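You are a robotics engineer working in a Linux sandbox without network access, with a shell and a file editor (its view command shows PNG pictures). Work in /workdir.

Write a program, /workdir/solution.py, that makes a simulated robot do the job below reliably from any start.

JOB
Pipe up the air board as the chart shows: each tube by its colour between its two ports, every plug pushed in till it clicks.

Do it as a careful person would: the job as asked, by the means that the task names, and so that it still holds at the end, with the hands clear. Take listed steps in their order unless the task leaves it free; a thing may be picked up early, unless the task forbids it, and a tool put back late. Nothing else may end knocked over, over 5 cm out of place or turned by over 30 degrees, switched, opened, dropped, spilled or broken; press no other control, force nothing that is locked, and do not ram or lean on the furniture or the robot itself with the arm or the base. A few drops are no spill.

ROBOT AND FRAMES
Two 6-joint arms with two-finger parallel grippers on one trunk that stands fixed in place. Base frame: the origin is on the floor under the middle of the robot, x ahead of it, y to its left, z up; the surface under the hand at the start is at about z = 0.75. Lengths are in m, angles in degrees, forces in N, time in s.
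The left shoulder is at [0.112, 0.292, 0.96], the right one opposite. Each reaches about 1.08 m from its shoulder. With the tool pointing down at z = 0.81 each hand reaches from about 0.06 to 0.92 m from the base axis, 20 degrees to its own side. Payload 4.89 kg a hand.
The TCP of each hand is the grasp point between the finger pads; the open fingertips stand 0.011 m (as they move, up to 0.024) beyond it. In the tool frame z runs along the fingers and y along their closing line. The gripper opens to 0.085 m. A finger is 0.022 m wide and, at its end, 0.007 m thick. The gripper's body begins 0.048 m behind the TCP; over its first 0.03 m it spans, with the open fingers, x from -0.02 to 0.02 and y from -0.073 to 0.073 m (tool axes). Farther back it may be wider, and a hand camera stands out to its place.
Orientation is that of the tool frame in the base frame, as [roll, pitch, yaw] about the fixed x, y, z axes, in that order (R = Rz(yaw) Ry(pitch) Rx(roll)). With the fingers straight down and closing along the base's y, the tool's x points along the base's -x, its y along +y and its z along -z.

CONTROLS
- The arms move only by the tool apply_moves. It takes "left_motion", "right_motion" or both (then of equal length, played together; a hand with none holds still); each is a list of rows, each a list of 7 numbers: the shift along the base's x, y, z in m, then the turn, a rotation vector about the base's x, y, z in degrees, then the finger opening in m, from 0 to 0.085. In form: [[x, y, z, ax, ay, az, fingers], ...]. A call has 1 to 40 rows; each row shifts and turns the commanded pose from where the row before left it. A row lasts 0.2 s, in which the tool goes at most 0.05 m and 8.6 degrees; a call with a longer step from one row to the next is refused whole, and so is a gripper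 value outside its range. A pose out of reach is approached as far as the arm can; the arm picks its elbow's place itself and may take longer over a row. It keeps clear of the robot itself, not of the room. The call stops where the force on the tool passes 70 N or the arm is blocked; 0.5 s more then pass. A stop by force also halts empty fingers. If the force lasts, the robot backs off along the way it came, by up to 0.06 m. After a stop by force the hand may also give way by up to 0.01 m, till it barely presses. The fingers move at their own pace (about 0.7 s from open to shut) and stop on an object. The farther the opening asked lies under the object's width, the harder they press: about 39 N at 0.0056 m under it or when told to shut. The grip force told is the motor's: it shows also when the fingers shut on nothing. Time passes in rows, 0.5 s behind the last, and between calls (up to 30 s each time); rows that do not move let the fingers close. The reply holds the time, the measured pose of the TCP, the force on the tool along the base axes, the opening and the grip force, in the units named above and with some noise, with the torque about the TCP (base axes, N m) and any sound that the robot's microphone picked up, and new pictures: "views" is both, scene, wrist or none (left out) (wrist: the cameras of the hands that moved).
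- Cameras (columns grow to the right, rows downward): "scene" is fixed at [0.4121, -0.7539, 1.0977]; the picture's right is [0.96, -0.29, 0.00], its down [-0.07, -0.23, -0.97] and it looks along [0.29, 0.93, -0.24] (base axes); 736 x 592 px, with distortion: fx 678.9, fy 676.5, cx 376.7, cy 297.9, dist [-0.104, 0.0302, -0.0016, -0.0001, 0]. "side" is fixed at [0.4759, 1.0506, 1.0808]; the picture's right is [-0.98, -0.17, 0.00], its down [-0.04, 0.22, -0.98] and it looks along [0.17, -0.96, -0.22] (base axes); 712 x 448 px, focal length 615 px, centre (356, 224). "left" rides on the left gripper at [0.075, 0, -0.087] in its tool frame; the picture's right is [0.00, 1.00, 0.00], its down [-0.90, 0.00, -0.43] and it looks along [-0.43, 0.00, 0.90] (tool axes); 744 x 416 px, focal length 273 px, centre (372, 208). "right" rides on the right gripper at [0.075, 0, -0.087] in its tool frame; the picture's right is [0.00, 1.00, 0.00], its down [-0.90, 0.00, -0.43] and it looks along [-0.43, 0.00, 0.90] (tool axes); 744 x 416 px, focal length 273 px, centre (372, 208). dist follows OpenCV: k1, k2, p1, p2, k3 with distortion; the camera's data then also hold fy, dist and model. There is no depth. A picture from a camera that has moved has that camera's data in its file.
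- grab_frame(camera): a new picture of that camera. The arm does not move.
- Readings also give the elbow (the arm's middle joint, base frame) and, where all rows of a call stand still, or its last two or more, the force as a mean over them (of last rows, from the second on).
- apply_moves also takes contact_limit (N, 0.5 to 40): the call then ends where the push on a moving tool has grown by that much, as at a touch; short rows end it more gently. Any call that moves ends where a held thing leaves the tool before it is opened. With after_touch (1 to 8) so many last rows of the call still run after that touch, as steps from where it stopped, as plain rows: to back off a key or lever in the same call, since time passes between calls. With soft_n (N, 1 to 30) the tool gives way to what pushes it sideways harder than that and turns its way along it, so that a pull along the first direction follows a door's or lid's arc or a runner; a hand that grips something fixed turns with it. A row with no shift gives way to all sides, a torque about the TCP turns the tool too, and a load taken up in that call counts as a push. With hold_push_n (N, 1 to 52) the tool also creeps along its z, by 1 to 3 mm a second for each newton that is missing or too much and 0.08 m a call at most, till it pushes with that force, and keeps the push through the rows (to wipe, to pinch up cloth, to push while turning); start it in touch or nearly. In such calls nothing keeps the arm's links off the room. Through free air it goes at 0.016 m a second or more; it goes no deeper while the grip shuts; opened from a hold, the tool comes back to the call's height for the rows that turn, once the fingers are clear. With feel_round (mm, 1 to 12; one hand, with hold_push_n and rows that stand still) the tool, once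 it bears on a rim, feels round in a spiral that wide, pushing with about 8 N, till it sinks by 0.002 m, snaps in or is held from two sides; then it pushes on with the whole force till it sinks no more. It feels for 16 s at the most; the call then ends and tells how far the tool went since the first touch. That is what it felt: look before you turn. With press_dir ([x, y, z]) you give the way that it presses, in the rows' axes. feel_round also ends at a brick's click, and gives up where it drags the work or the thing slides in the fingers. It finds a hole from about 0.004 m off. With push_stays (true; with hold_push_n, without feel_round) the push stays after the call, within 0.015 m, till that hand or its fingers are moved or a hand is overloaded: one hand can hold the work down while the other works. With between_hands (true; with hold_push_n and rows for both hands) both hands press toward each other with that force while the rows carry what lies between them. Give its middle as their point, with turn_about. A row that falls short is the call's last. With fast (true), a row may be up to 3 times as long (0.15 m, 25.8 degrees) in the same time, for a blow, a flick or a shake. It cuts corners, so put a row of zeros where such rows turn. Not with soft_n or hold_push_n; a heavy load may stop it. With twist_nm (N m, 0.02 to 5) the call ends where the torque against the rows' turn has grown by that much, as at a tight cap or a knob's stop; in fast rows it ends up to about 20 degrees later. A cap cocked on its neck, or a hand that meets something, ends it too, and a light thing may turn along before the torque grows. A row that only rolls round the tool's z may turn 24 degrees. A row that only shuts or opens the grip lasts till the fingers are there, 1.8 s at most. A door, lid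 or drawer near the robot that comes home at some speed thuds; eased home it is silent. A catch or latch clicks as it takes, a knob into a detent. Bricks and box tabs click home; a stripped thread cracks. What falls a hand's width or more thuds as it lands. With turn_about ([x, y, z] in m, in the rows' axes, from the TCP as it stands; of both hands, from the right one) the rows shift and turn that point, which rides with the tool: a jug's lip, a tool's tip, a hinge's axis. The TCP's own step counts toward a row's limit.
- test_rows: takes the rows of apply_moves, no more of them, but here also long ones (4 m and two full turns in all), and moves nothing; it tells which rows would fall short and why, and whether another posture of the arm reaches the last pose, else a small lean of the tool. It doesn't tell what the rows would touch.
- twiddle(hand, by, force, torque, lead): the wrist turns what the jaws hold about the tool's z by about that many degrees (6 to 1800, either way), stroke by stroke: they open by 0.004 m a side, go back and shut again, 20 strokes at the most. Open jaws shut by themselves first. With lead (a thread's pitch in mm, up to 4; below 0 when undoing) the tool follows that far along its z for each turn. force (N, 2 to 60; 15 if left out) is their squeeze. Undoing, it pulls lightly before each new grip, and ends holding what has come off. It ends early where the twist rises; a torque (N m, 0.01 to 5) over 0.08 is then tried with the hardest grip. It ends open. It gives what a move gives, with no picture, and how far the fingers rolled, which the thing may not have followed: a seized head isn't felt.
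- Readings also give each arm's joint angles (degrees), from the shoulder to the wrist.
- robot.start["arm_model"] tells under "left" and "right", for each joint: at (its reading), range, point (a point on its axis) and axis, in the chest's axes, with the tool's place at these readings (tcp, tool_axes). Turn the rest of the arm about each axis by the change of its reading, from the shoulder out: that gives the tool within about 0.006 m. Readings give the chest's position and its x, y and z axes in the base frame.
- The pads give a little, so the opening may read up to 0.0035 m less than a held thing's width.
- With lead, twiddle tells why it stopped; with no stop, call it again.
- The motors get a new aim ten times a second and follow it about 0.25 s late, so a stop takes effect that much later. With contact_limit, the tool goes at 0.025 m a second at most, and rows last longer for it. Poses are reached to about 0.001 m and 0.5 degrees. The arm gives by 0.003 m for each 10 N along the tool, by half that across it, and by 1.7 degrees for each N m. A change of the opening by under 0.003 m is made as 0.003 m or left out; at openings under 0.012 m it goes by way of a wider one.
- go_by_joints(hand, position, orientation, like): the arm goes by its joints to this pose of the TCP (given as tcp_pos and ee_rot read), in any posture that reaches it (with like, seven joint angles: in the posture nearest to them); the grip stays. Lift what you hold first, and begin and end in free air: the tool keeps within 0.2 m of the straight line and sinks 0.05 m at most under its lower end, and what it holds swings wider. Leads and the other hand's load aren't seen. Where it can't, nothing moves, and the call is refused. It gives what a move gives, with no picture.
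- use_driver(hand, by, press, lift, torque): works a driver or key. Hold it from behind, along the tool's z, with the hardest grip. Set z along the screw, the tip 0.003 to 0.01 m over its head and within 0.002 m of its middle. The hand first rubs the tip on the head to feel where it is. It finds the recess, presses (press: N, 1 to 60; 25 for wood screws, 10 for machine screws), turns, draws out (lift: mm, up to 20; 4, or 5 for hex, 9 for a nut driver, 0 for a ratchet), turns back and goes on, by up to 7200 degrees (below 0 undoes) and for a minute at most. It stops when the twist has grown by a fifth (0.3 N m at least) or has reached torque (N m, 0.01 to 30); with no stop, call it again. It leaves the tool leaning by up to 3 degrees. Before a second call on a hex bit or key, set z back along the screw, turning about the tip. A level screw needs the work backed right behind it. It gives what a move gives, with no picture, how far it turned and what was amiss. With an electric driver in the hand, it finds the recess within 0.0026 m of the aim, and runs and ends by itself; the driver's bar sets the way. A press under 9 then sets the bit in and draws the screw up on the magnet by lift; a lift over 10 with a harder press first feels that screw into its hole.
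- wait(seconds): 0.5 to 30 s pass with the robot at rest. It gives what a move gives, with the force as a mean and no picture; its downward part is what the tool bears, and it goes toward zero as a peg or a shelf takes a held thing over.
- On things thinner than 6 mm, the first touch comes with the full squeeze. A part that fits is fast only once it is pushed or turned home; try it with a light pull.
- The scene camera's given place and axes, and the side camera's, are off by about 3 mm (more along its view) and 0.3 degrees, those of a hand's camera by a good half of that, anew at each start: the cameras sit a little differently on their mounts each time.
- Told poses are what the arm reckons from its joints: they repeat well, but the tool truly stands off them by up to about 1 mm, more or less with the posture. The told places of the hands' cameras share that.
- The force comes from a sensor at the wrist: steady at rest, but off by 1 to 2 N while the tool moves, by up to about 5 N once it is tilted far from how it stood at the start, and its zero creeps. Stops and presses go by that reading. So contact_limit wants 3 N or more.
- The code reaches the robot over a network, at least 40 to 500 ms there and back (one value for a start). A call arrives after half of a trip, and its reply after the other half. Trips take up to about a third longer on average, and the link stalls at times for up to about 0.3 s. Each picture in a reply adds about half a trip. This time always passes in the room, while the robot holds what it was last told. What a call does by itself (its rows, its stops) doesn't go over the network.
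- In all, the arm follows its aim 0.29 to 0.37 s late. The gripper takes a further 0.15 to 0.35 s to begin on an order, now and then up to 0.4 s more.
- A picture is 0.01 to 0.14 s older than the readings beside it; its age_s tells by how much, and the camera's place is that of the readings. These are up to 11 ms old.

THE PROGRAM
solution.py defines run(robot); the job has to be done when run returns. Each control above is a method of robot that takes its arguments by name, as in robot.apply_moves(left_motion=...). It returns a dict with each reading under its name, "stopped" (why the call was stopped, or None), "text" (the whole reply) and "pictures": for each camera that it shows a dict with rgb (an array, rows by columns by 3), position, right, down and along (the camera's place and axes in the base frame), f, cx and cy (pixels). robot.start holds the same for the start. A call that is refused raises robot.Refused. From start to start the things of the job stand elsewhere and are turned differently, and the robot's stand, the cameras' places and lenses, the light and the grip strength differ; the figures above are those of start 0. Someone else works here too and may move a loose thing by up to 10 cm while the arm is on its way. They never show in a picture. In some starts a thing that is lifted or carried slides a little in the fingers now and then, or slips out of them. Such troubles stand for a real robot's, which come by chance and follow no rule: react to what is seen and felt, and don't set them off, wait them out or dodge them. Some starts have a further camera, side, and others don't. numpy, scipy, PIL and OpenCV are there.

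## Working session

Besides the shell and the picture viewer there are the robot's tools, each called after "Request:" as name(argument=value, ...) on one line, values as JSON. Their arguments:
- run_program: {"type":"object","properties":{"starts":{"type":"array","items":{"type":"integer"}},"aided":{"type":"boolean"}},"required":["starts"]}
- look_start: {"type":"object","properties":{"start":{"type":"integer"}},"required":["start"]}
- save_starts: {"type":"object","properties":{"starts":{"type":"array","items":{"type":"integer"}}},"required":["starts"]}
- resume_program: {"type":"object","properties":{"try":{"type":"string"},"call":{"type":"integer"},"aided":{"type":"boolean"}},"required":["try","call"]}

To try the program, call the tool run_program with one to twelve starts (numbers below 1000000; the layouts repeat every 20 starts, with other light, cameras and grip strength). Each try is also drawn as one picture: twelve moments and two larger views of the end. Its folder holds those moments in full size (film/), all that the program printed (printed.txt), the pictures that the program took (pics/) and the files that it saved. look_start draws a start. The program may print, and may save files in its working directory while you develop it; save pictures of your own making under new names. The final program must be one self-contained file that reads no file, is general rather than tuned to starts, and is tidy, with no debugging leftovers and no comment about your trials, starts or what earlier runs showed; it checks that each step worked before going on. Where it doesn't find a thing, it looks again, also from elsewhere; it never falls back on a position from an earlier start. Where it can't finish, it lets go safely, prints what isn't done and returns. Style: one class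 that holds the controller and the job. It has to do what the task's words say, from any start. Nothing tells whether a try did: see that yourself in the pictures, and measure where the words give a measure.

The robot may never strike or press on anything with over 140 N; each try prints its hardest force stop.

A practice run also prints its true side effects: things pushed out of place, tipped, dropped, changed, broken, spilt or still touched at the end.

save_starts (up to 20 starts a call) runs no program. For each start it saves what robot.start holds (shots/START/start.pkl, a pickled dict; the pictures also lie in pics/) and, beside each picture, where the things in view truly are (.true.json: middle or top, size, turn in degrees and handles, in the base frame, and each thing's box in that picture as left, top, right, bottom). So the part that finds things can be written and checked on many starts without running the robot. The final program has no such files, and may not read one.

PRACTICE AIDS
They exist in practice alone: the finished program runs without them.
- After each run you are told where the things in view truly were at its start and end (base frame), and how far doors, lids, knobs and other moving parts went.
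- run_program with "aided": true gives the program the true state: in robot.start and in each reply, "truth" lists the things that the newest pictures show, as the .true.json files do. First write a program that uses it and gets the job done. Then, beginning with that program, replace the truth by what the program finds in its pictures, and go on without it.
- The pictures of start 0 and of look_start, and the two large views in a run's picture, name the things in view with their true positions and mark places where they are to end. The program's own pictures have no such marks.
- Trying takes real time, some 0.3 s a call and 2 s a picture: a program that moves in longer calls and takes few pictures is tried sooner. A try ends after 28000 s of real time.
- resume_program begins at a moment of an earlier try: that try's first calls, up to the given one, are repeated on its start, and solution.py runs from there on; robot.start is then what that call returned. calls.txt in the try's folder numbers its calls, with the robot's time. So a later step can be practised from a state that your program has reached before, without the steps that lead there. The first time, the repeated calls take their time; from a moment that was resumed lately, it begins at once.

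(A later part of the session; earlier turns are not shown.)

View /workdir/v/scene0.png

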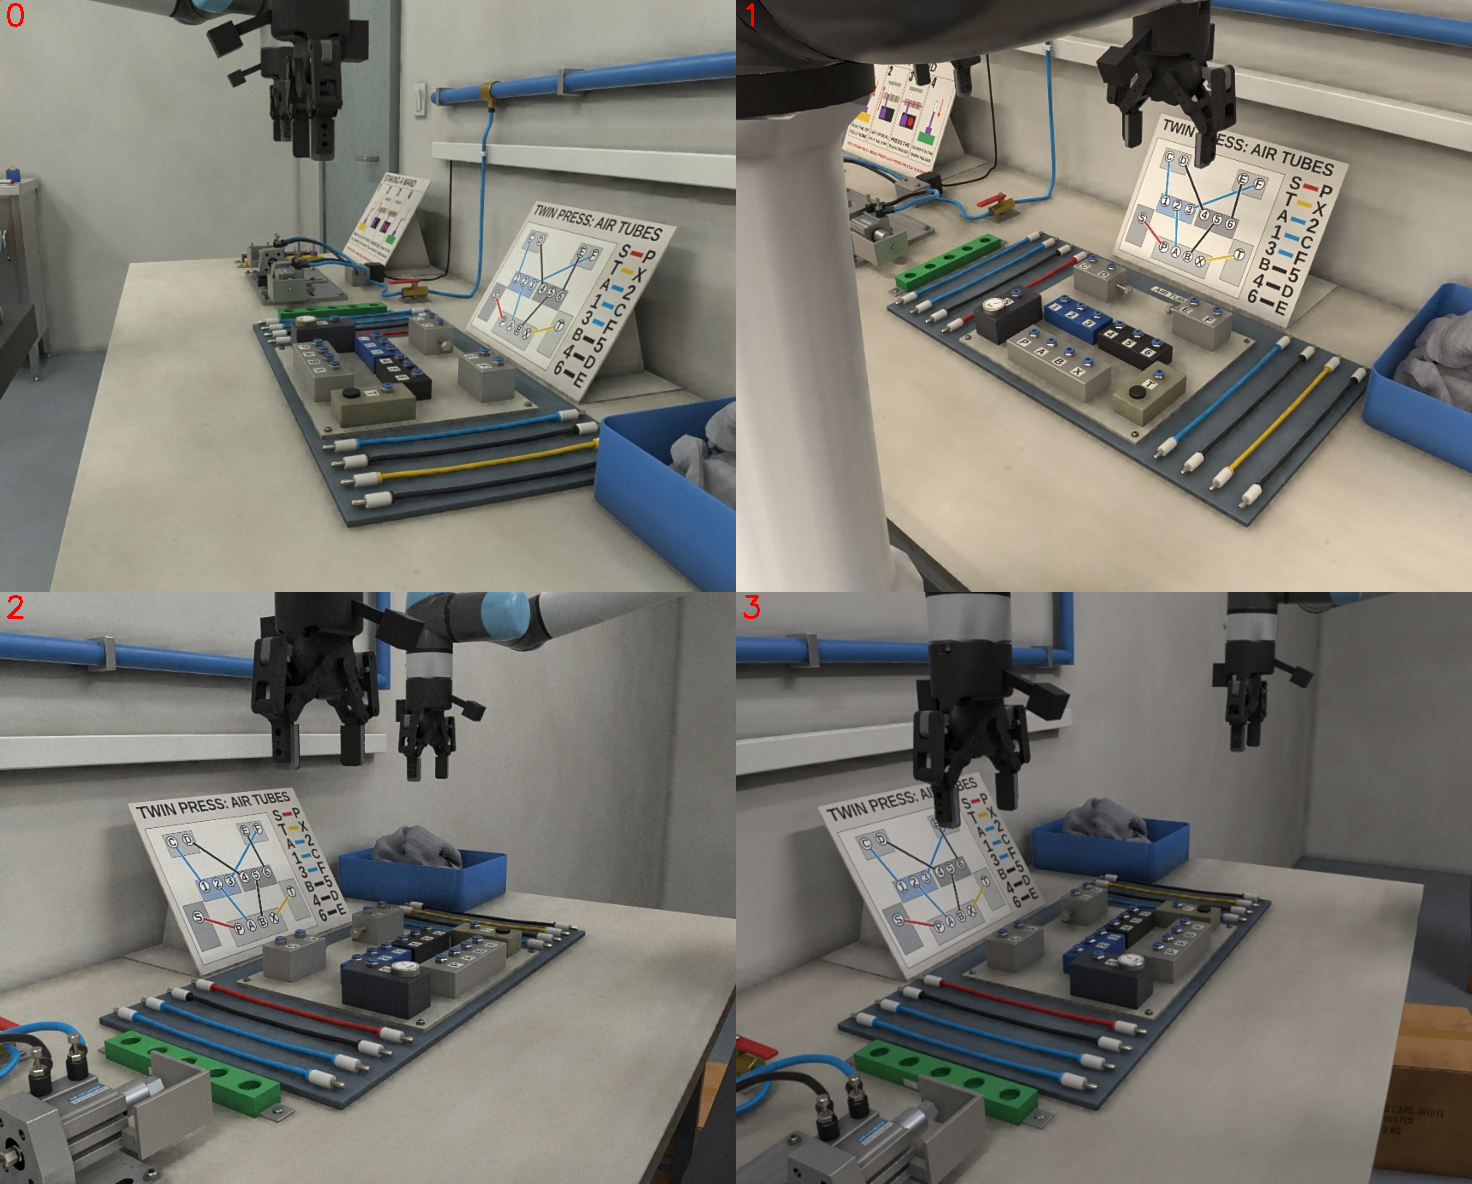

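View /workdir/v/scene1.png

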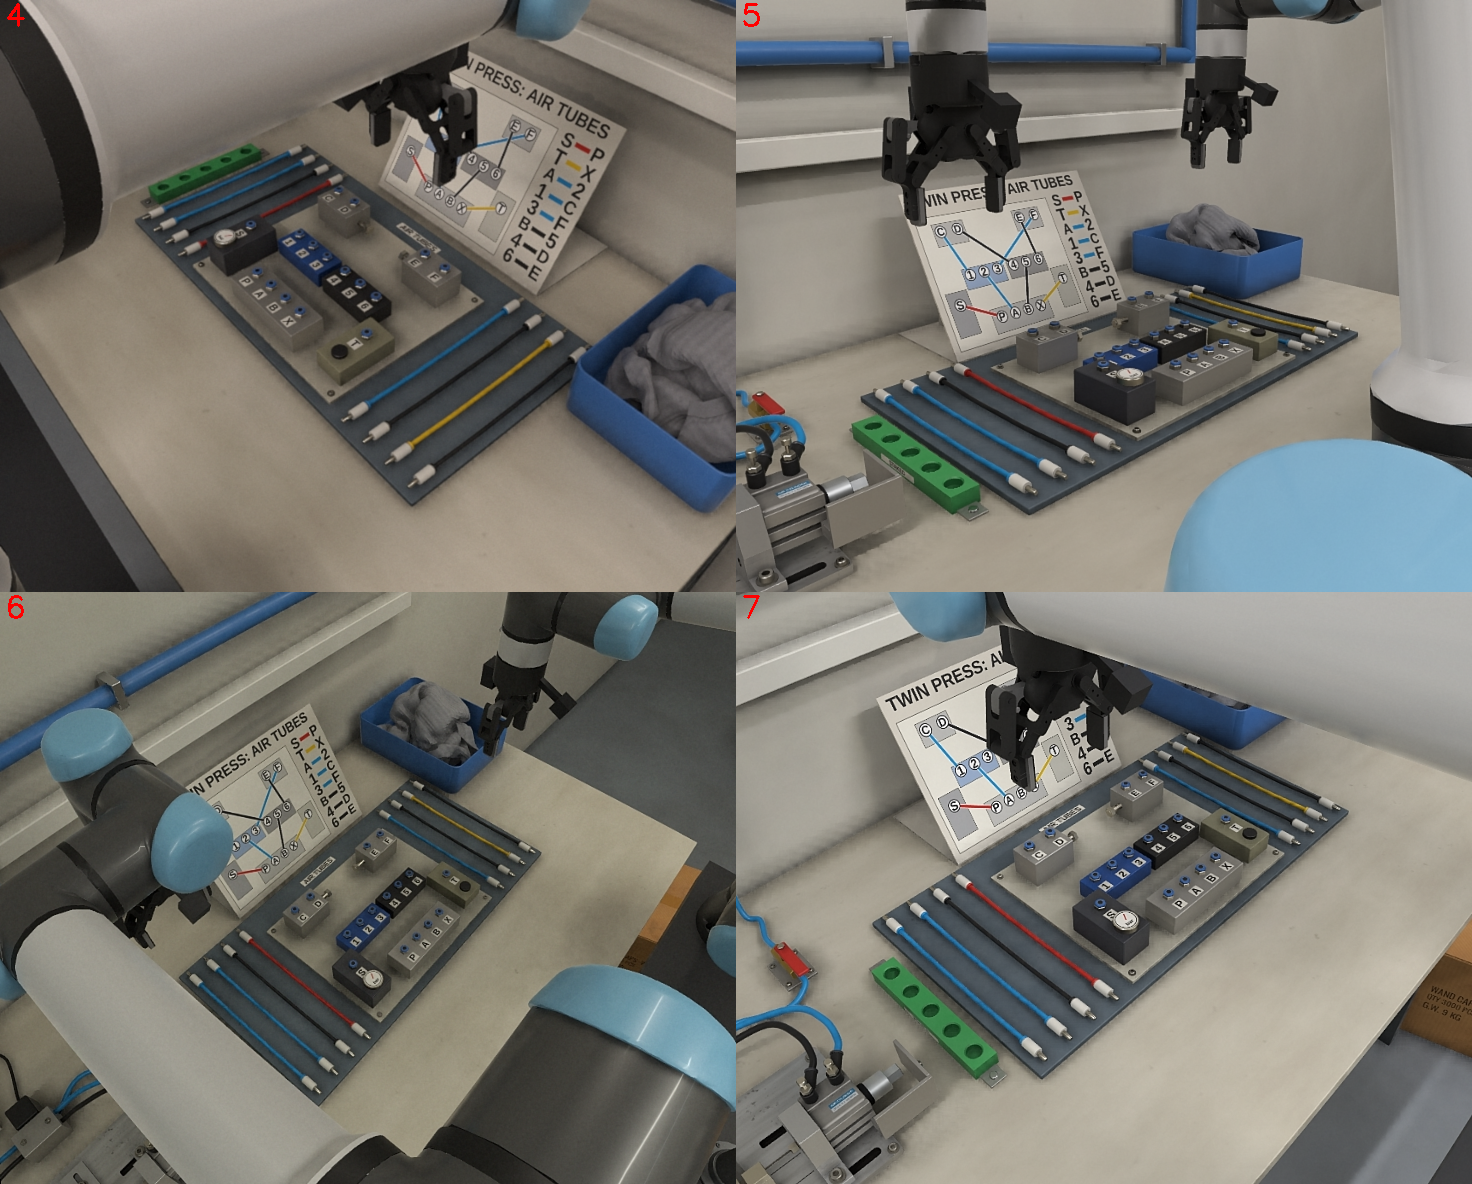

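```bash
cd /workdir; python3 -c "
import pickle,cv2,numpy as np,json
ims=[]
for i in range(8,20):
    s=pickle.load(open(f'shots/{i}/start.pkl','rb'))
    im=s['pictures']['scene']['rgb'][:,:,::-1].copy()
    cv2.putText(im,str(i),(5,25),0,1,(0,0,255),2)
    ims.append(cv2.resize(im,None,fx=.68,fy=.68,interpolation=cv2.INTER_AREA))
cv2.imwrite('v/a.png',np.vstack([np.hstack(ims[k*4:k*4+4]) for k in range(3)]))
"

```

```text
(no output)
```

View /workdir/v/a.png

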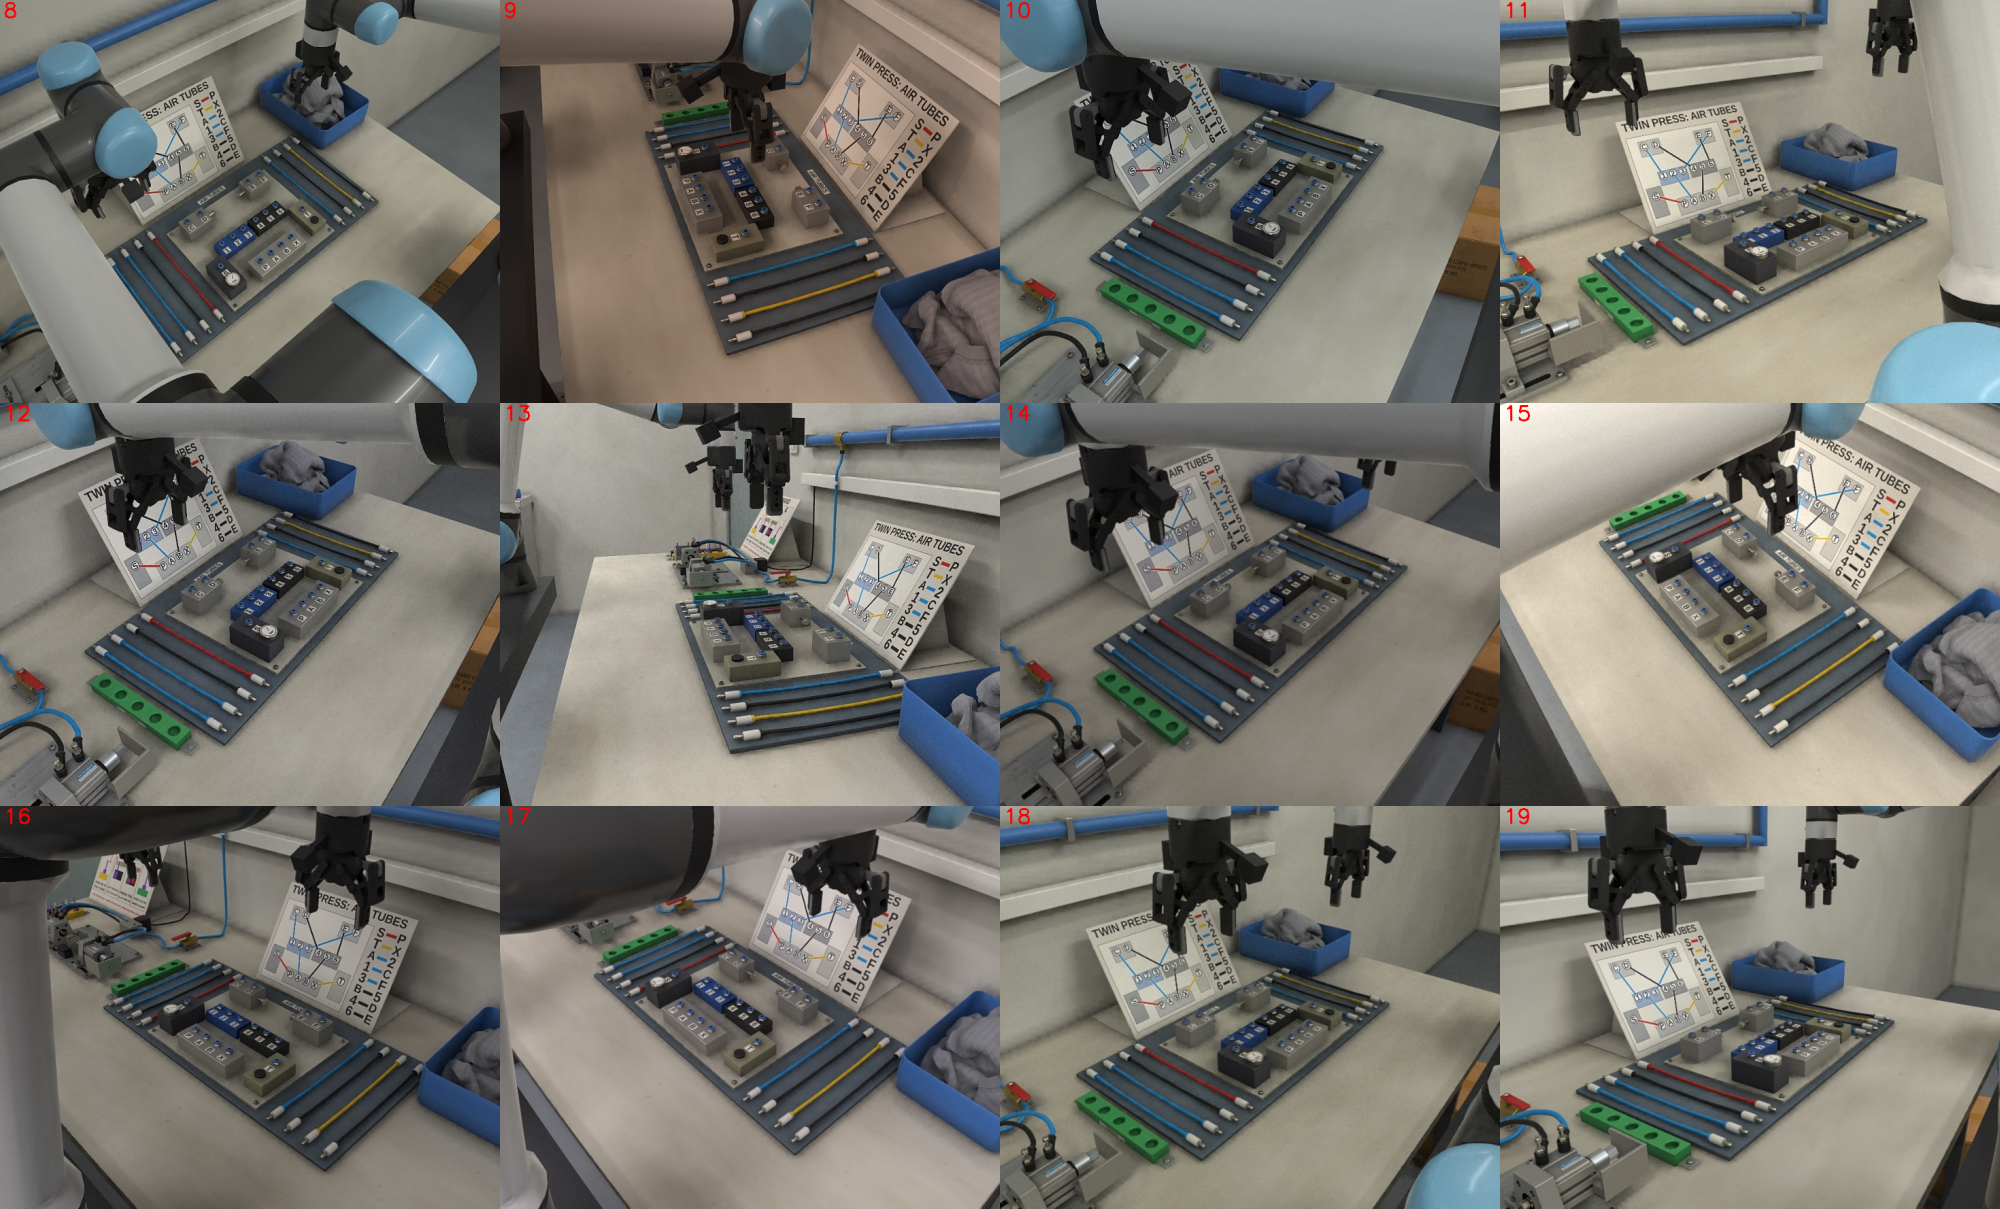

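```bash
cd /workdir; mkdir -p dev; cat > dev/base.py <<'EOF'
import numpy as np, pickle, time
from scipy.spatial.transform import Rotation as Rot

def rot_of(rpy): return Rot.from_euler('xyz', rpy, degrees=True).as_matrix()
def Rz(a): return Rot.from_euler('z', a, degrees=True).as_matrix()
def Ry(a): return Rot.from_euler('y', a, degrees=True).as_matrix()
def Rx(a): return Rot.from_euler('x', a, degrees=True).as_matrix()
DOWN = np.diag([-1., 1., -1.])

class Dev:
    def __init__(s, robot):
        s.r = robot; s.last = robot.start; s.n = 0
        s.grip = {h: min(0.085, robot.start[h+'_gripper_width']) for h in ('left', 'right')}
        s.log = []
    def pose(s, h):
        return np.array(s.last[h+'_tcp_pos']), rot_of(s.last[h+'_ee_rot'])
    def rows(s, h, way, step=0.04, turn=8.0, grip=None):
        p, R = s.pose(h); out = []
        if grip is not None: s.grip[h] = grip
        for q, Q in way:
            q = np.array(q, float); Q = R if Q is None else Q
            rv = Rot.from_matrix(Q @ R.T).as_rotvec(degrees=True)
            n = max(1, int(np.ceil(max(np.linalg.norm(q-p)/step, np.linalg.norm(rv)/turn))))
            out += [[*map(float,(q-p)/n), *map(float,rv/n), s.grip[h]]]*n
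            p, R = q, Q
        return out
    def call(s, name, **kw):
        t0=time.time()
        res = getattr(s.r, name)(**kw)
        if name != 'test_rows':
            s.last = {**s.last, **res}
        s.log.append((name, kw, res))
        return res
    def move(s, h, way, step=0.04, turn=8.0, grip=None, views='none', **kw):
        rows = s.rows(h, way, step, turn, grip)
        while rows:
            a, rows = rows[:40], rows[40:]
            res = s.call('apply_moves', **{h+'_motion': a}, views=views if not rows else 'none', **kw)
            if res['stopped']: print('STOP', res['stopped']); break
        s.show(h)
        return res
    def show(s, h):
        L = s.last
        print(f"t={L['time']:.1f}", h, L[h+'_tcp_pos'], L[h+'_ee_rot'], 'F', L[h+'_wrist_force'], 'T', L[h+'_ft_torque'], 'w', L[h+'_gripper_width'], L[h+'_grasp_force'], 'q', L[h+'_joint angles'])
    def snap(s, *cams):
        for c in cams: res = s.call('grab_frame', camera=c)
        return res
    def save(s):
        pickle.dump(s.log, open('log.pkl', 'wb'))
EOF
cat > dev/e1.py <<'EOF'
def run(robot):
    d = Dev(robot)
    cx, cy = 0.625, 0.01
    d.move('left', [([0.5, 0.45, 1.1], DOWN)])
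    r = d.move('right', [([cx, cy, 1.0], DOWN)], views='wrist')
    print(r['text']); print(r.keys()); print(r.get('truth'))
    for x in (-0.08, 0.02):
        for y in (-0.08, 0, 0.08):
            d.move('right', [([cx+x, cy+y, 0.87], DOWN)], views='wrist')
    d.move('right', [([cx, cy, 0.93], Rz(0)@Ry(25)@DOWN)], views='wrist')
    d.move('right', [([cx+0.05, cy, 0.95], Rz(0)@Ry(-30)@DOWN)], views='wrist')
    d.move('right', [([cx-0.15, cy-0.24, 0.95], DOWN)])
    d.move('right', [([cx-0.146, cy-0.243, 0.80], DOWN)], views='wrist')
    d.move('right', [([cx-0.146, cy-0.243, 0.82], DOWN)], grip=0.03, views='wrist')
    r = d.snap('side','scene')
    print(r['text']); print(r.keys())
    d.save()
EOF
cat dev/base.py dev/e1.py > solution.py
```

```text
(no output)
```

Request:
run_program(starts=[1], aided=true)

```text
start 1: the program ran to its end; ended at 22 s after 15 calls; force stops 0; side effects: none; picture: runs/002_start1/film.png
truly, at the start (base frame, m): red air tube middle [0.625, 0.213, 0.763]; red tube plug middle [0.479, 0.213, 0.765], turned -90.0 degrees; red tube plug middle [0.771, 0.213, 0.765], turned -90.0 degrees; yellow air tube middle [0.625, -0.273, 0.763]; yellow tube plug middle [0.479, -0.273, 0.765], turned -90.0 degrees; yellow tube plug middle [0.771, -0.273, 0.765], turned -90.0 degrees; blue air tube middle [0.625, -0.193, 0.763]; blue tube plug middle [0.479, -0.193, 0.765], turned -90.0 degrees; blue tube plug middle [0.771, -0.193, 0.765], turned -90.0 degrees; blue air tube middle [0.625, 0.293, 0.763]; blue tube plug middle [0.479, 0.293, 0.765], turned -90.0 degrees; blue tube plug middle [0.771, 0.293, 0.765], turned -90.0 degrees; blue air tube middle [0.625, 0.333, 0.763]; blue tube plug middle [0.479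, 0.333, 0.765], turned -90.0 degrees; blue tube plug middle [0.771, 0.333, 0.765], turned -90.0 degrees; black air tube middle [0.625, -0.233, 0.763]
truly, at the end (base frame, m): red air tube middle [0.625, 0.213, 0.763]; red tube plug middle [0.479, 0.213, 0.765], turned -90.0 degrees; red tube plug middle [0.771, 0.213, 0.765], turned -90.0 degrees; yellow air tube middle [0.625, -0.273, 0.763]; yellow tube plug middle [0.479, -0.273, 0.765], turned -90.0 degrees; yellow tube plug middle [0.771, -0.273, 0.765], turned -90.0 degrees; blue air tube middle [0.625, -0.193, 0.763]; blue tube plug middle [0.479, -0.193, 0.765], turned -90.0 degrees; blue tube plug middle [0.771, -0.193, 0.765], turned -90.0 degrees; blue air tube middle [0.625, 0.293, 0.763]; blue tube plug middle [0.479, 0.293, 0.765], turned -90.0 degrees; blue tube plug middle [0.771, 0.293, 0.765], turned -90.0 degrees; blue air tube middle [0.625, 0.333, 0.763]; blue tube plug middle [0.479, 0.333, 0.765], turned -90.0 degrees; blue tube plug middle [0.771, 0.333, 0.765], turned -90.0 degrees; black air tube middle [0.625, -0.233, 0.763]
foot_top_z': [0.757, 0.773]}, {'name': 'blue air tube', 'centre': [0.625, 0.333, 0.763], 'corners': [[0.499, 0.333, 0.765], [0.499, 0.333, 0.765], [0.751, 0.333, 0.765], [0.751, 0.333, 0.765]], 'top_z': 0.765}, {'name': 'blue tube plug', 'centre': [0.479, 0.333, 0.765], 'size': [0.013, 0.013, 0.041], 'yaw': -90.0, 'tilt': 90, 'foot_top_z': [0.757, 0.773]}, {'name': 'blue tube plug', 'centre': [0.771, 0.333, 0.765], 'size': [0.013, 0.013, 0.041], 'yaw': -90.0, 'tilt': 90, 'foot_top_z': [0.757, 0.773]}, {'name': 'black air tube', 'centre': [0.625, -0.233, 0.763], 'corners': [[0.499, -0.233, 0.765], [0.499, -0.233, 0.765], [0.751, -0.233, 0.765], [0.751, -0.233, 0.765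]], 'top_z': 0.765}]
t=5.3 right [0.5454, -0.0706, 0.87] [179.7, 0.2, 180.0] F [0.0, 0.2, -0.8] T [-0.02, 0.0, 0.02] w 0.0851 0.1 q [22.7, 23.6, 0.0, 103.8, 127.7, 89.8, 22.7]
t=6.7 right [0.545, 0.0113, 0.8705] [-179.7, 0.1, -180.0] F [0.2, 0.1, -0.7] T [-0.01, 0.0, 0.02] w 0.0851 0.0 q [29.8, 29.5, 0.0, 94.2, 123.6, 90.2, 29.8]
t=7.9 right [0.5453, 0.0893, 0.8689] [179.8, -0.3, 180.0] F [0.8, 0.0, -1.3] T [0.02, 0.08, 0.01] w 0.0851 0.1 q [35.3, 35.9, 0.0, 83.5, 119.3, 89.7, 35.3]
t=9.7 right [0.6441, -0.0707, 0.8704] [179.9, 0.1, 180.0] F [-0.3, -0.8, -0.9] T [0.12, -0.06, 0.0] w 0.0851 0.0 q [19.5, 33.1, 0.0, 88.2, 121.4, 89.9, 19.5]
t=11.0 right [0.6451, 0.0104, 0.8701] [-179.9, 0.1, 179.9] F [0.2, 0.4, -0.8] T [-0.04, 0.01, 0.01] w 0.0851 0.0 q [25.8, 38.7, 0.0, 78.7, 117.4, 90.2, 25.8]
t=12.2 right [0.6453, 0.0898, 0.8701] [-179.8, 0.1, 179.9] F [0.0, -0.4, -1.7] T [0.07, -0.03, 0.0] w 0.0851 0.0 q [31.2, 45.2, 0.0, 66.9, 112.1, 90.2, 31.3]
t=13.8 right [0.6253, 0.0104, 0.9305] [179.7, -24.7, -180.0] F [0.5, 0.7, -1.5] T [-0.07, 0.16, 0.06] w 0.0851 0.1 q [23.1, 45.5, 0.0, 54.6, 77.2, 80.3, 21.1]
t=16.0 right [0.6748, 0.0096, 0.9497] [-179.8, 29.5, -179.7] F [0.0, -0.9, -1.3] T [0.08, -0.09, 0.05] w 0.0851 0.0 q [29.2, 31.2, 0.0, 90.8, 148.2, 104.0, 25.7]
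t=18.4 right [0.4742, -0.2296, 0.9498] [180.0, 0.2, 179.9] F [-0.3, -0.6, -0.5] T [0.1, -0.01, 0.02] w 0.0851 0.0 q [7.6, -0.8, 0.0, 120.4, 119.8, 90.0, 7.6]
t=19.9 right [0.4795, -0.2329, 0.8006] [-179.8, -0.1, 180.0] F [0.2, 0.3, -0.9] T [-0.03, 0.02, 0.04] w 0.0851 0.1 q [7.2, 16.5, 0.0, 129.5, 145.8, 90.2, 7.2]
t=21.6 right [0.4794, -0.2331, 0.8194] [179.8, -0.2, -180.0] F [0.4, -1.0, -0.3] T [0.15, 0.03, -0.01] w 0.0303 0.1 q [6.9, 13.7, 0.0, 128.8, 142.4, 89.8, 6.9]
taken
dict_keys(['stopped', 'text', 'taken', 'truth', 'pictures'])
```

```bash
cd /workdir; ls runs/002_start1 runs/002_start1/*/; cat runs/002_start1/calls.txt; head -c 1200 runs/002_start1/printed.txt
```

```text
runs/002_start1:
calls.txt
film
film.png
log.pkl
pics
printed.txt
solution.py

runs/002_start1/film/:
00_0s.png
01_0s.png
02_5s.png
03_5s.png
04_11s.png
05_11s.png
06_18s.png
07_18s.png
08_22s.png
09_22s.png
10_22s.png
11_22s.png

runs/002_start1/pics/:
000_left.json
000_left.png
000_right.json
000_right.png
000_scene.json
000_scene.png
000_side.json
000_side.png
002_right.json
002_right.png
003_right.json
003_right.png
005_right.json
005_right.png
006_right.json
006_right.png
007_right.json
007_right.png
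008_right.json
008_right.png
010_right.json
010_right.png
011_right.json
011_right.png
012_right.json
012_right.png
015_right.json
015_right.png
016_right.json
016_right.png
017_side.json
017_side.png
018_scene.json
018_scene.png
1 1.8 s apply_moves
2 3.5 s apply_moves
3 5.3 s apply_moves
4 6.7 s apply_moves
5 7.9 s apply_moves
6 9.7 s apply_moves
7 11.0 s apply_moves
8 12.2 s apply_moves
9 13.8 s apply_moves
10 16.0 s apply_moves
11 18.4 s apply_moves
12 19.9 s apply_moves
13 21.6 s apply_moves
14 21.7 s grab_frame
15 21.8 s grab_frame
t=1.8 left [0.4994, 0.4502, 1.1] [-179.8, 0.1, 179.9] F [0.0, -0.3, 0.3] T [0.09, -0.01, -0.01] w 0.0851 0.0 q [-21.7, -9.6, 0.0, 105.0, 95.5, 89.8, -21.9]
t=3.5 right [0.6247, 0.01, 1.0] [-179.8, -0.2, 180.0] F [0.7, -0.3, -1.1] T [0.07, 0.07, 0.02] w 0.0851 0.1 q [26.4, 30.4, 0.0, 72.0, 102.1, 90.1, 26.4]
time: 3.5
left_tcp_pos: [0.4999, 0.4503, 1.0996]
left_ee_rot: [180.0, 0.0, 179.9]
left_wrist_force: [-0.4, -0.5, -0.3]
left_ft_torque: [0.09, -0.07, -0.01]
left_gripper_width: 0.0851
left_grasp_force: 0.2
left_joint angles: [-21.6, -9.5, 0.0, 105.0, 95.5, 90.0, -21.7]
left_elbow: [-0.0029, 0.3879, 1.379]
right_tcp_pos: [0.6247, 0.01, 1.0]
right_ee_rot: [-179.8, -0.2, 180.0]
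right_wrist_force: [0.7, -0.3, -1.1]
right_ft_torque: [0.07, 0.07, 0.02]
right_gripper_width: 0.0851
right_grasp_force: 0.1
right_joint angles: [26.4, 30.4, 0.0, 72.0, 102.1, 90.1, 26.4]
right_elbow: [0.25, -0.318, 1.327]
right joints allow a turn about the tool's z of: [140.0, -200.0]
chest position: [-0.0, -0.0001, 0.9601]
chest axes: [[1.0, 0.0001, 0.0], [-0.0001, 1.0, -0.0001], [0.0, 0.0001, 1.0]]
dict_keys(['stopped', 'text', 'time', 'left_tcp_pos', 'left_ee_rot', 'left_wrist_force', 'left_ft_torque', 'l
```

```bash
cd /workdir; cat > dev/mont.py <<'EOF'
import sys,cv2,numpy as np
def mont(files,out,cols=2,scale=1.0,crop=None):
    ims=[]
    for f in files:
        im=cv2.imread(f) if isinstance(f,str) else f
        if crop: im=im[crop[1]:crop[3],crop[0]:crop[2]]
        im=cv2.resize(im,None,fx=scale,fy=scale,interpolation=cv2.INTER_CUBIC if scale>1 else cv2.INTER_AREA)
        if isinstance(f,str): cv2.putText(im,f.split('/')[-1][:-4],(3,14),0,.5,(0,0,255),1)
        ims.append(im)
    H=max(i.shape[0] for i in ims);W=max(i.shape[1] for i in ims)
    rows=(len(ims)+cols-1)//cols
    o=np.zeros((H*rows,W*cols,3),np.uint8)
    for k,i in enumerate(ims): o[k//cols*H:k//cols*H+i.shape[0],k%cols*W:k%cols*W+i.shape[1]]=i
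    cv2.imwrite(out,o)
if __name__=='__main__':
    a=sys.argv[1:]
    crop=None
    if a[0].startswith('c='): crop=[int(x) for x in a[0][2:].split(',')]; a=a[1:]
    mont(a[2:],'/workdir/v/a.png',int(a[0]),float(a[1]),crop)
EOF
P=runs/002_start1/pics; python3 dev/mont.py 2 1.2 $P/002_right.png $P/005_right.png $P/008_right.png $P/011_right.png $P/012_right.png $P/015_right.png
```

```text
(no output)
```

View /workdir/v/a.png

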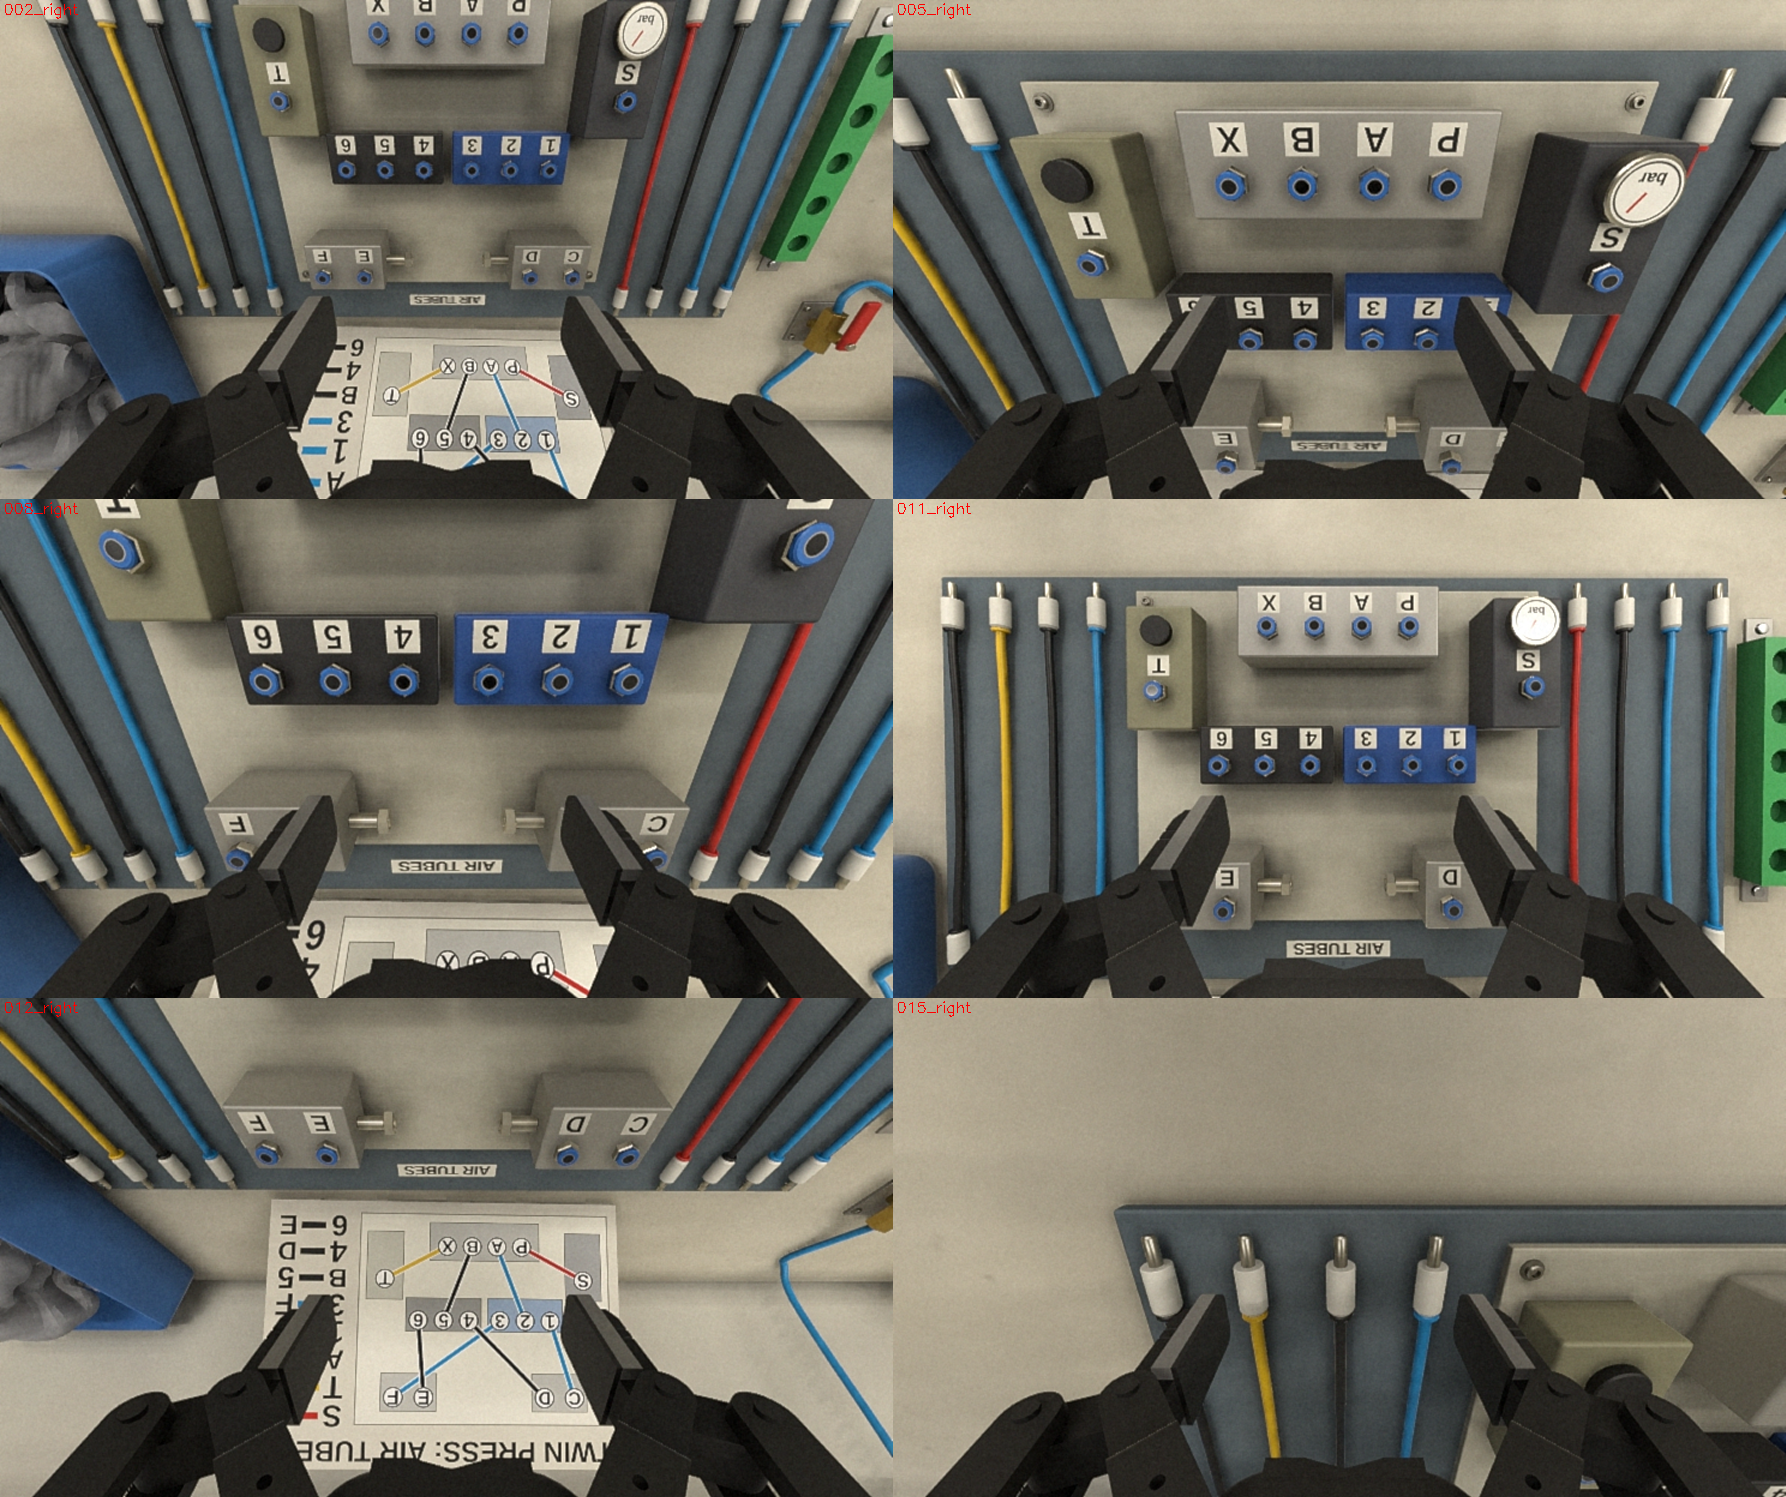

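```bash
cd /workdir; cat > dev/cam.py <<'EOF'
import json,cv2,numpy as np
def load(f):
    f=f[:-4] if f.endswith('.png') else f
    c=json.load(open(f+'.json'))
    for k in ('position','right','down','along'): c[k]=np.array(c[k],float)
    c['rgb']=cv2.imread(f+'.png')[:,:,::-1].copy()
    return c
def proj(c,P):
    d=np.atleast_2d(P)-c['position']
    x,y,z=d@c['right'],d@c['down'],d@c['along']
    x=x/z;y=y/z
    if 'dist' in c:
        k1,k2,p1,p2,k3=c['dist'];r=x*x+y*y;g=1+k1*r+k2*r*r+k3*r**3
        x,y=x*g+2*p1*x*y+p2*(r+2*x*x),y*g+p1*(r+2*y*y)+2*p2*x*y
    return np.stack([c['cx']+c['f']*x,c['cy']+c.get('fy',c['f'])*y],-1)
def ray(c,uv):
    uv=np.atleast_2d(uv).astype(float)
    if 'dist' in c:
        K=np.array([[c['f'],0,c['cx']],[0,c.get('fy',c['f']),c['cy']],[0,0,1]])
        n=cv2.undistortPoints(uv[:,None],K,np.array(c['dist'],float))[:,0]
    else: n=(uv-[c['cx'],c['cy']])/c['f']
    d=n[:,:1]*c['right']+n[:,1:]*c['down']+c['along']
    return d/np.linalg.norm(d,axis=1,keepdims=True)
def onz(c,uv,z):
    d=ray(c,uv); return c['position']+d*((z-c['position'][2])/d[:,2:])
def tri(obs):
    A=np.zeros((3,3));b=np.zeros(3)
    for c,uv in obs:
        d=ray(c,uv)[0];M=np.eye(3)-np.outer(d,d);A+=M;b+=M@c['position']
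    P=np.linalg.solve(A,b)
    return P,[np.linalg.norm(proj(c,P)[0]-uv) for c,uv in obs]
def ortho(c,x0,x1,y0,y1,z,res=0.0005):
    xs=np.arange(x1,x0,-res);ys=np.arange(y1,y0,-res)
    X,Y=np.meshgrid(xs,ys,indexing='ij')
    uv=proj(c,np.stack([X.ravel(),Y.ravel(),np.full(X.size,z)],1)).reshape(*X.shape,2).astype(np.float32)
    return cv2.remap(c['rgb'],uv[...,0],uv[...,1],cv2.INTER_CUBIC)
EOF
cat > dev/t1.py <<'EOF'
import sys; sys.path.insert(0,'dev')
from cam import *
P='runs/002_start1/pics/'
C={k:load(P+f'{k:03d}_right') for k in (2,3,5,6,7,8,10,11,12,15)}
a=lambda x,y:np.array([x/1.2,y/1.2])
m={'X':{2:a(378,33),5:a(1229-893,185),11:a(1267-893,626-499)},
'P':{2:a(517,33),5:a(1447-893,187),11:a(1408-893,626-499)},
'T':{2:a(279,101),5:a(1092-893,264),8:a(117,549-499),11:a(1153-893,691-499)},
'S':{2:a(627,101),5:a(1606-893,277),8:a(812,545-499),11:a(1535-893,686-499)},
'6':{2:a(346,170),8:a(264,682-499),11:a(1218-893,765-499)},
'4':{2:a(423,170),8:a(403,682-499),11:a(1310-893,765-499),5:a(1304-893,342)},
'3':{2:a(471,170),8:a(489,682-499),11:a(1366-893,765-499),5:a(1372-893,342)},
'1':{2:a(549,170),8:a(629,682-499),11:a(1458-893,765-499)},
'F':{2:a(322,277),12:a(266,1156-998)},
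'E':{2:a(365,277),12:a(327,1156-998),11:a(1223-893,911-499)},
'D':{2:a(530,277),12:a(567,1157-998),11:a(1454-893,910-499)},
'C':{2:a(573,277),12:a(627,1157-998)},
'gauge':{2:a(642,30),5:a(1645-893,188),11:a(1535-893,620-499)},
'knob':{2:a(268,34),5:a(1065-893,180),11:a(1156-893,630-499)},
'screw':{5:a(1043-893,102),11:a(1146-893,601-499),15:a(1532-893,1270-998)},
'chartBL':{2:a(538,333),12:a(616,1206-998)},
}
for k,o in m.items():
    p,e=tri([(C[i],uv) for i,uv in o.items()]); print(k,np.round(p-[.625,.01,0],4),np.round(e,1))
im=C[15]['rgb'][180:290,230:470,::-1]
im2=C[8]['rgb'][0:190,60:400,::-1]
from mont import mont
mont([cv2.resize(im,None,fx=4,fy=4,interpolation=cv2.INTER_CUBIC),cv2.resize(im2,None,fx=3,fy=3,interpolation=cv2.INTER_CUBIC)],'v/a.png',1)
EOF
python3 dev/t1.py
```

```text
X [-0.1165 -0.0507  0.8067] [0.5 0.4 0.1]
P [-0.1162  0.0501  0.8086] [0.3 1.2 0.5]
T [-0.0713 -0.135   0.8007] [0.3 1.3 1.4 0.7]
S [-0.0718  0.1361  0.8149] [0.  1.7 1.4 1. ]
6 [-0.0167 -0.0879  0.8015] [0.1 0.7 0.4]
4 [-0.0165 -0.021   0.8   ] [0.2 0.9 0.4 0.2]
3 [-0.0165  0.0208  0.7999] [0.2 0.9 0.4 0.3]
1 [-0.0168  0.088   0.8021] [0.3 0.5 0.1]
F [ 0.0808 -0.1179  0.8189] [0.6 1.1]
E [ 0.0813 -0.0782  0.8185] [0.8 0.4 1.3]
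D [0.0812 0.0787 0.8184] [1.  0.9 1.4]
C [0.0815 0.1189 0.8171] [1.1 1.9]
gauge [-0.1174  0.1359  0.8155] [0.8 0.5 0.5]
knob [-0.1168 -0.1346  0.7979] [0.2 0.1 0.2]
screw [-0.1518 -0.16    0.765 ] [2.  1.  0.4]
chartBL [0.0725 0.0754 0.8871] [17.5 27.6]
```

View /workdir/v/a.png

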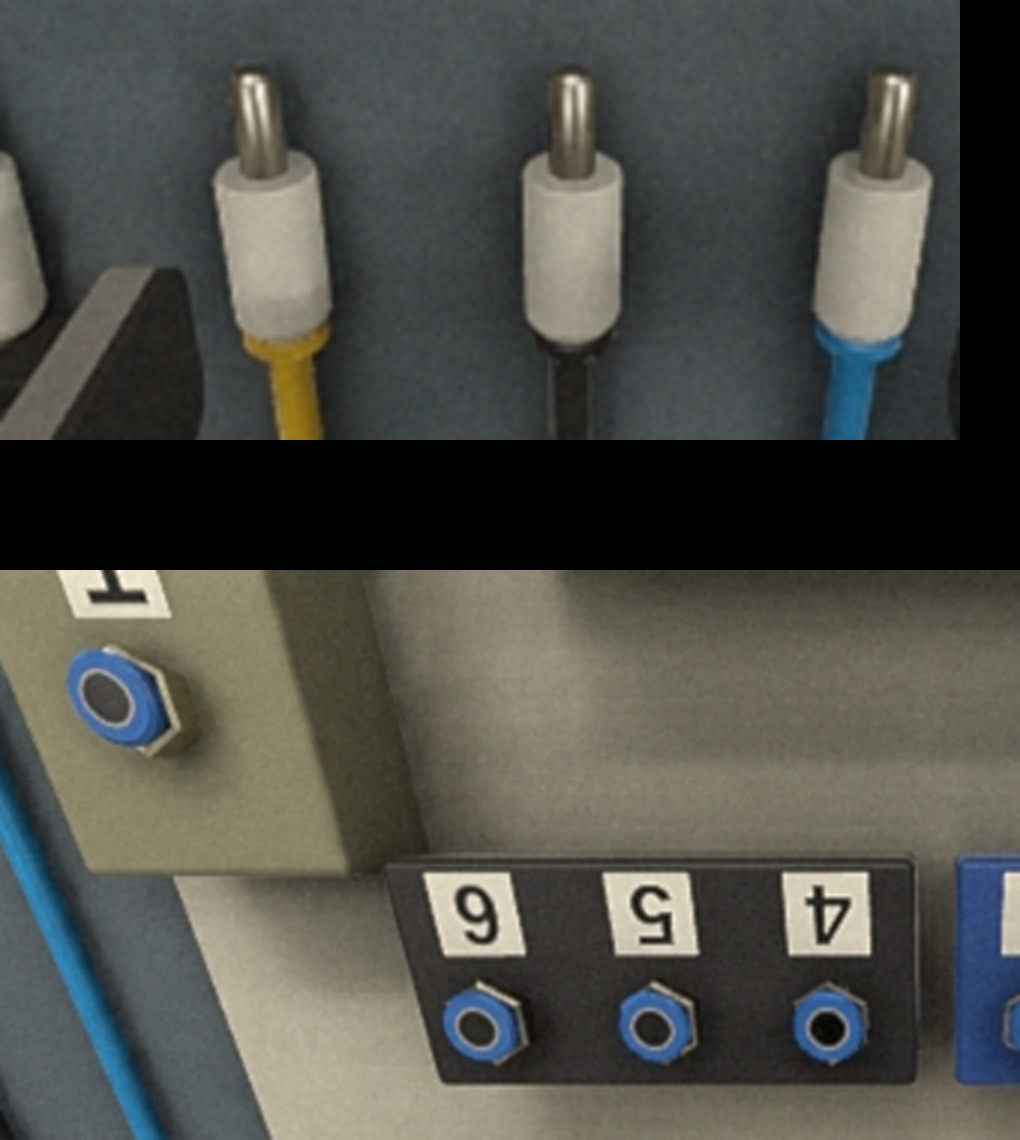

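```bash
cd /workdir; cat > dev/e2.py <<'EOF'
def run(robot):
    d = Dev(robot)
    cx, cy = 0.625, 0.01
    d.move('left', [([0.5, 0.45, 1.1], DOWN)])
    al = 40
    R = Ry(90-al)@DOWN
    G = np.array([0.4855, -0.273, 0.765])
    t = np.radians(90-al)
    corner = np.array([0.011*-1, 0, 0.0235])
    low = R@corner
    tcp = np.array([G[0]-low[0], G[1], 0.7595-low[2]])
    print('tcp', tcp, 'plug in tool', R.T@(G-tcp))
    g = R.T@(G-tcp)
    d.move('right', [(tcp+[0,0,0.15], R)], grip=0.028)
    d.move('right', [(tcp+[0,0,0.03], R)], views='wrist')
    d.move('right', [(tcp, R)], step=0.005, views='both', contact_limit=8)
    d.grip['right']=0
    r=d.call('apply_moves', right_motion=[[0,0,0,0,0,0,0]]*3, views='wrist'); d.show('right')
    d.move('right', [(tcp+[0,0,0.08], R)], step=0.02, views='both')
    R2 = Ry(-al)@DOWN
    r=d.move('right', [(tcp+[0,0,0.2], R2)], step=0.02, views='both')
    print([t for t in r['truth'] if 'yellow' in t['name']])
    r=d.move('right', [(tcp+[0,0,0.35], R2)], step=0.02, views='both')
    print([t for t in r['truth'] if 'yellow' in t['name']])
    d.snap('side')
    port = np.array([cx-0.116, cy-0.051, 0.807])
    r=d.move('right', [(port+[0,0,0.3]-R2@g, R2),(port+[0,0,0.027+0.01]-R2@g, R2)], step=0.02, views='both')
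    print([t for t in r['truth'] if 'yellow' in t['name']])
    d.snap('side')
    d.save()
EOF
cat dev/base.py dev/e2.py > solution.py
```

```text
(no output)
```

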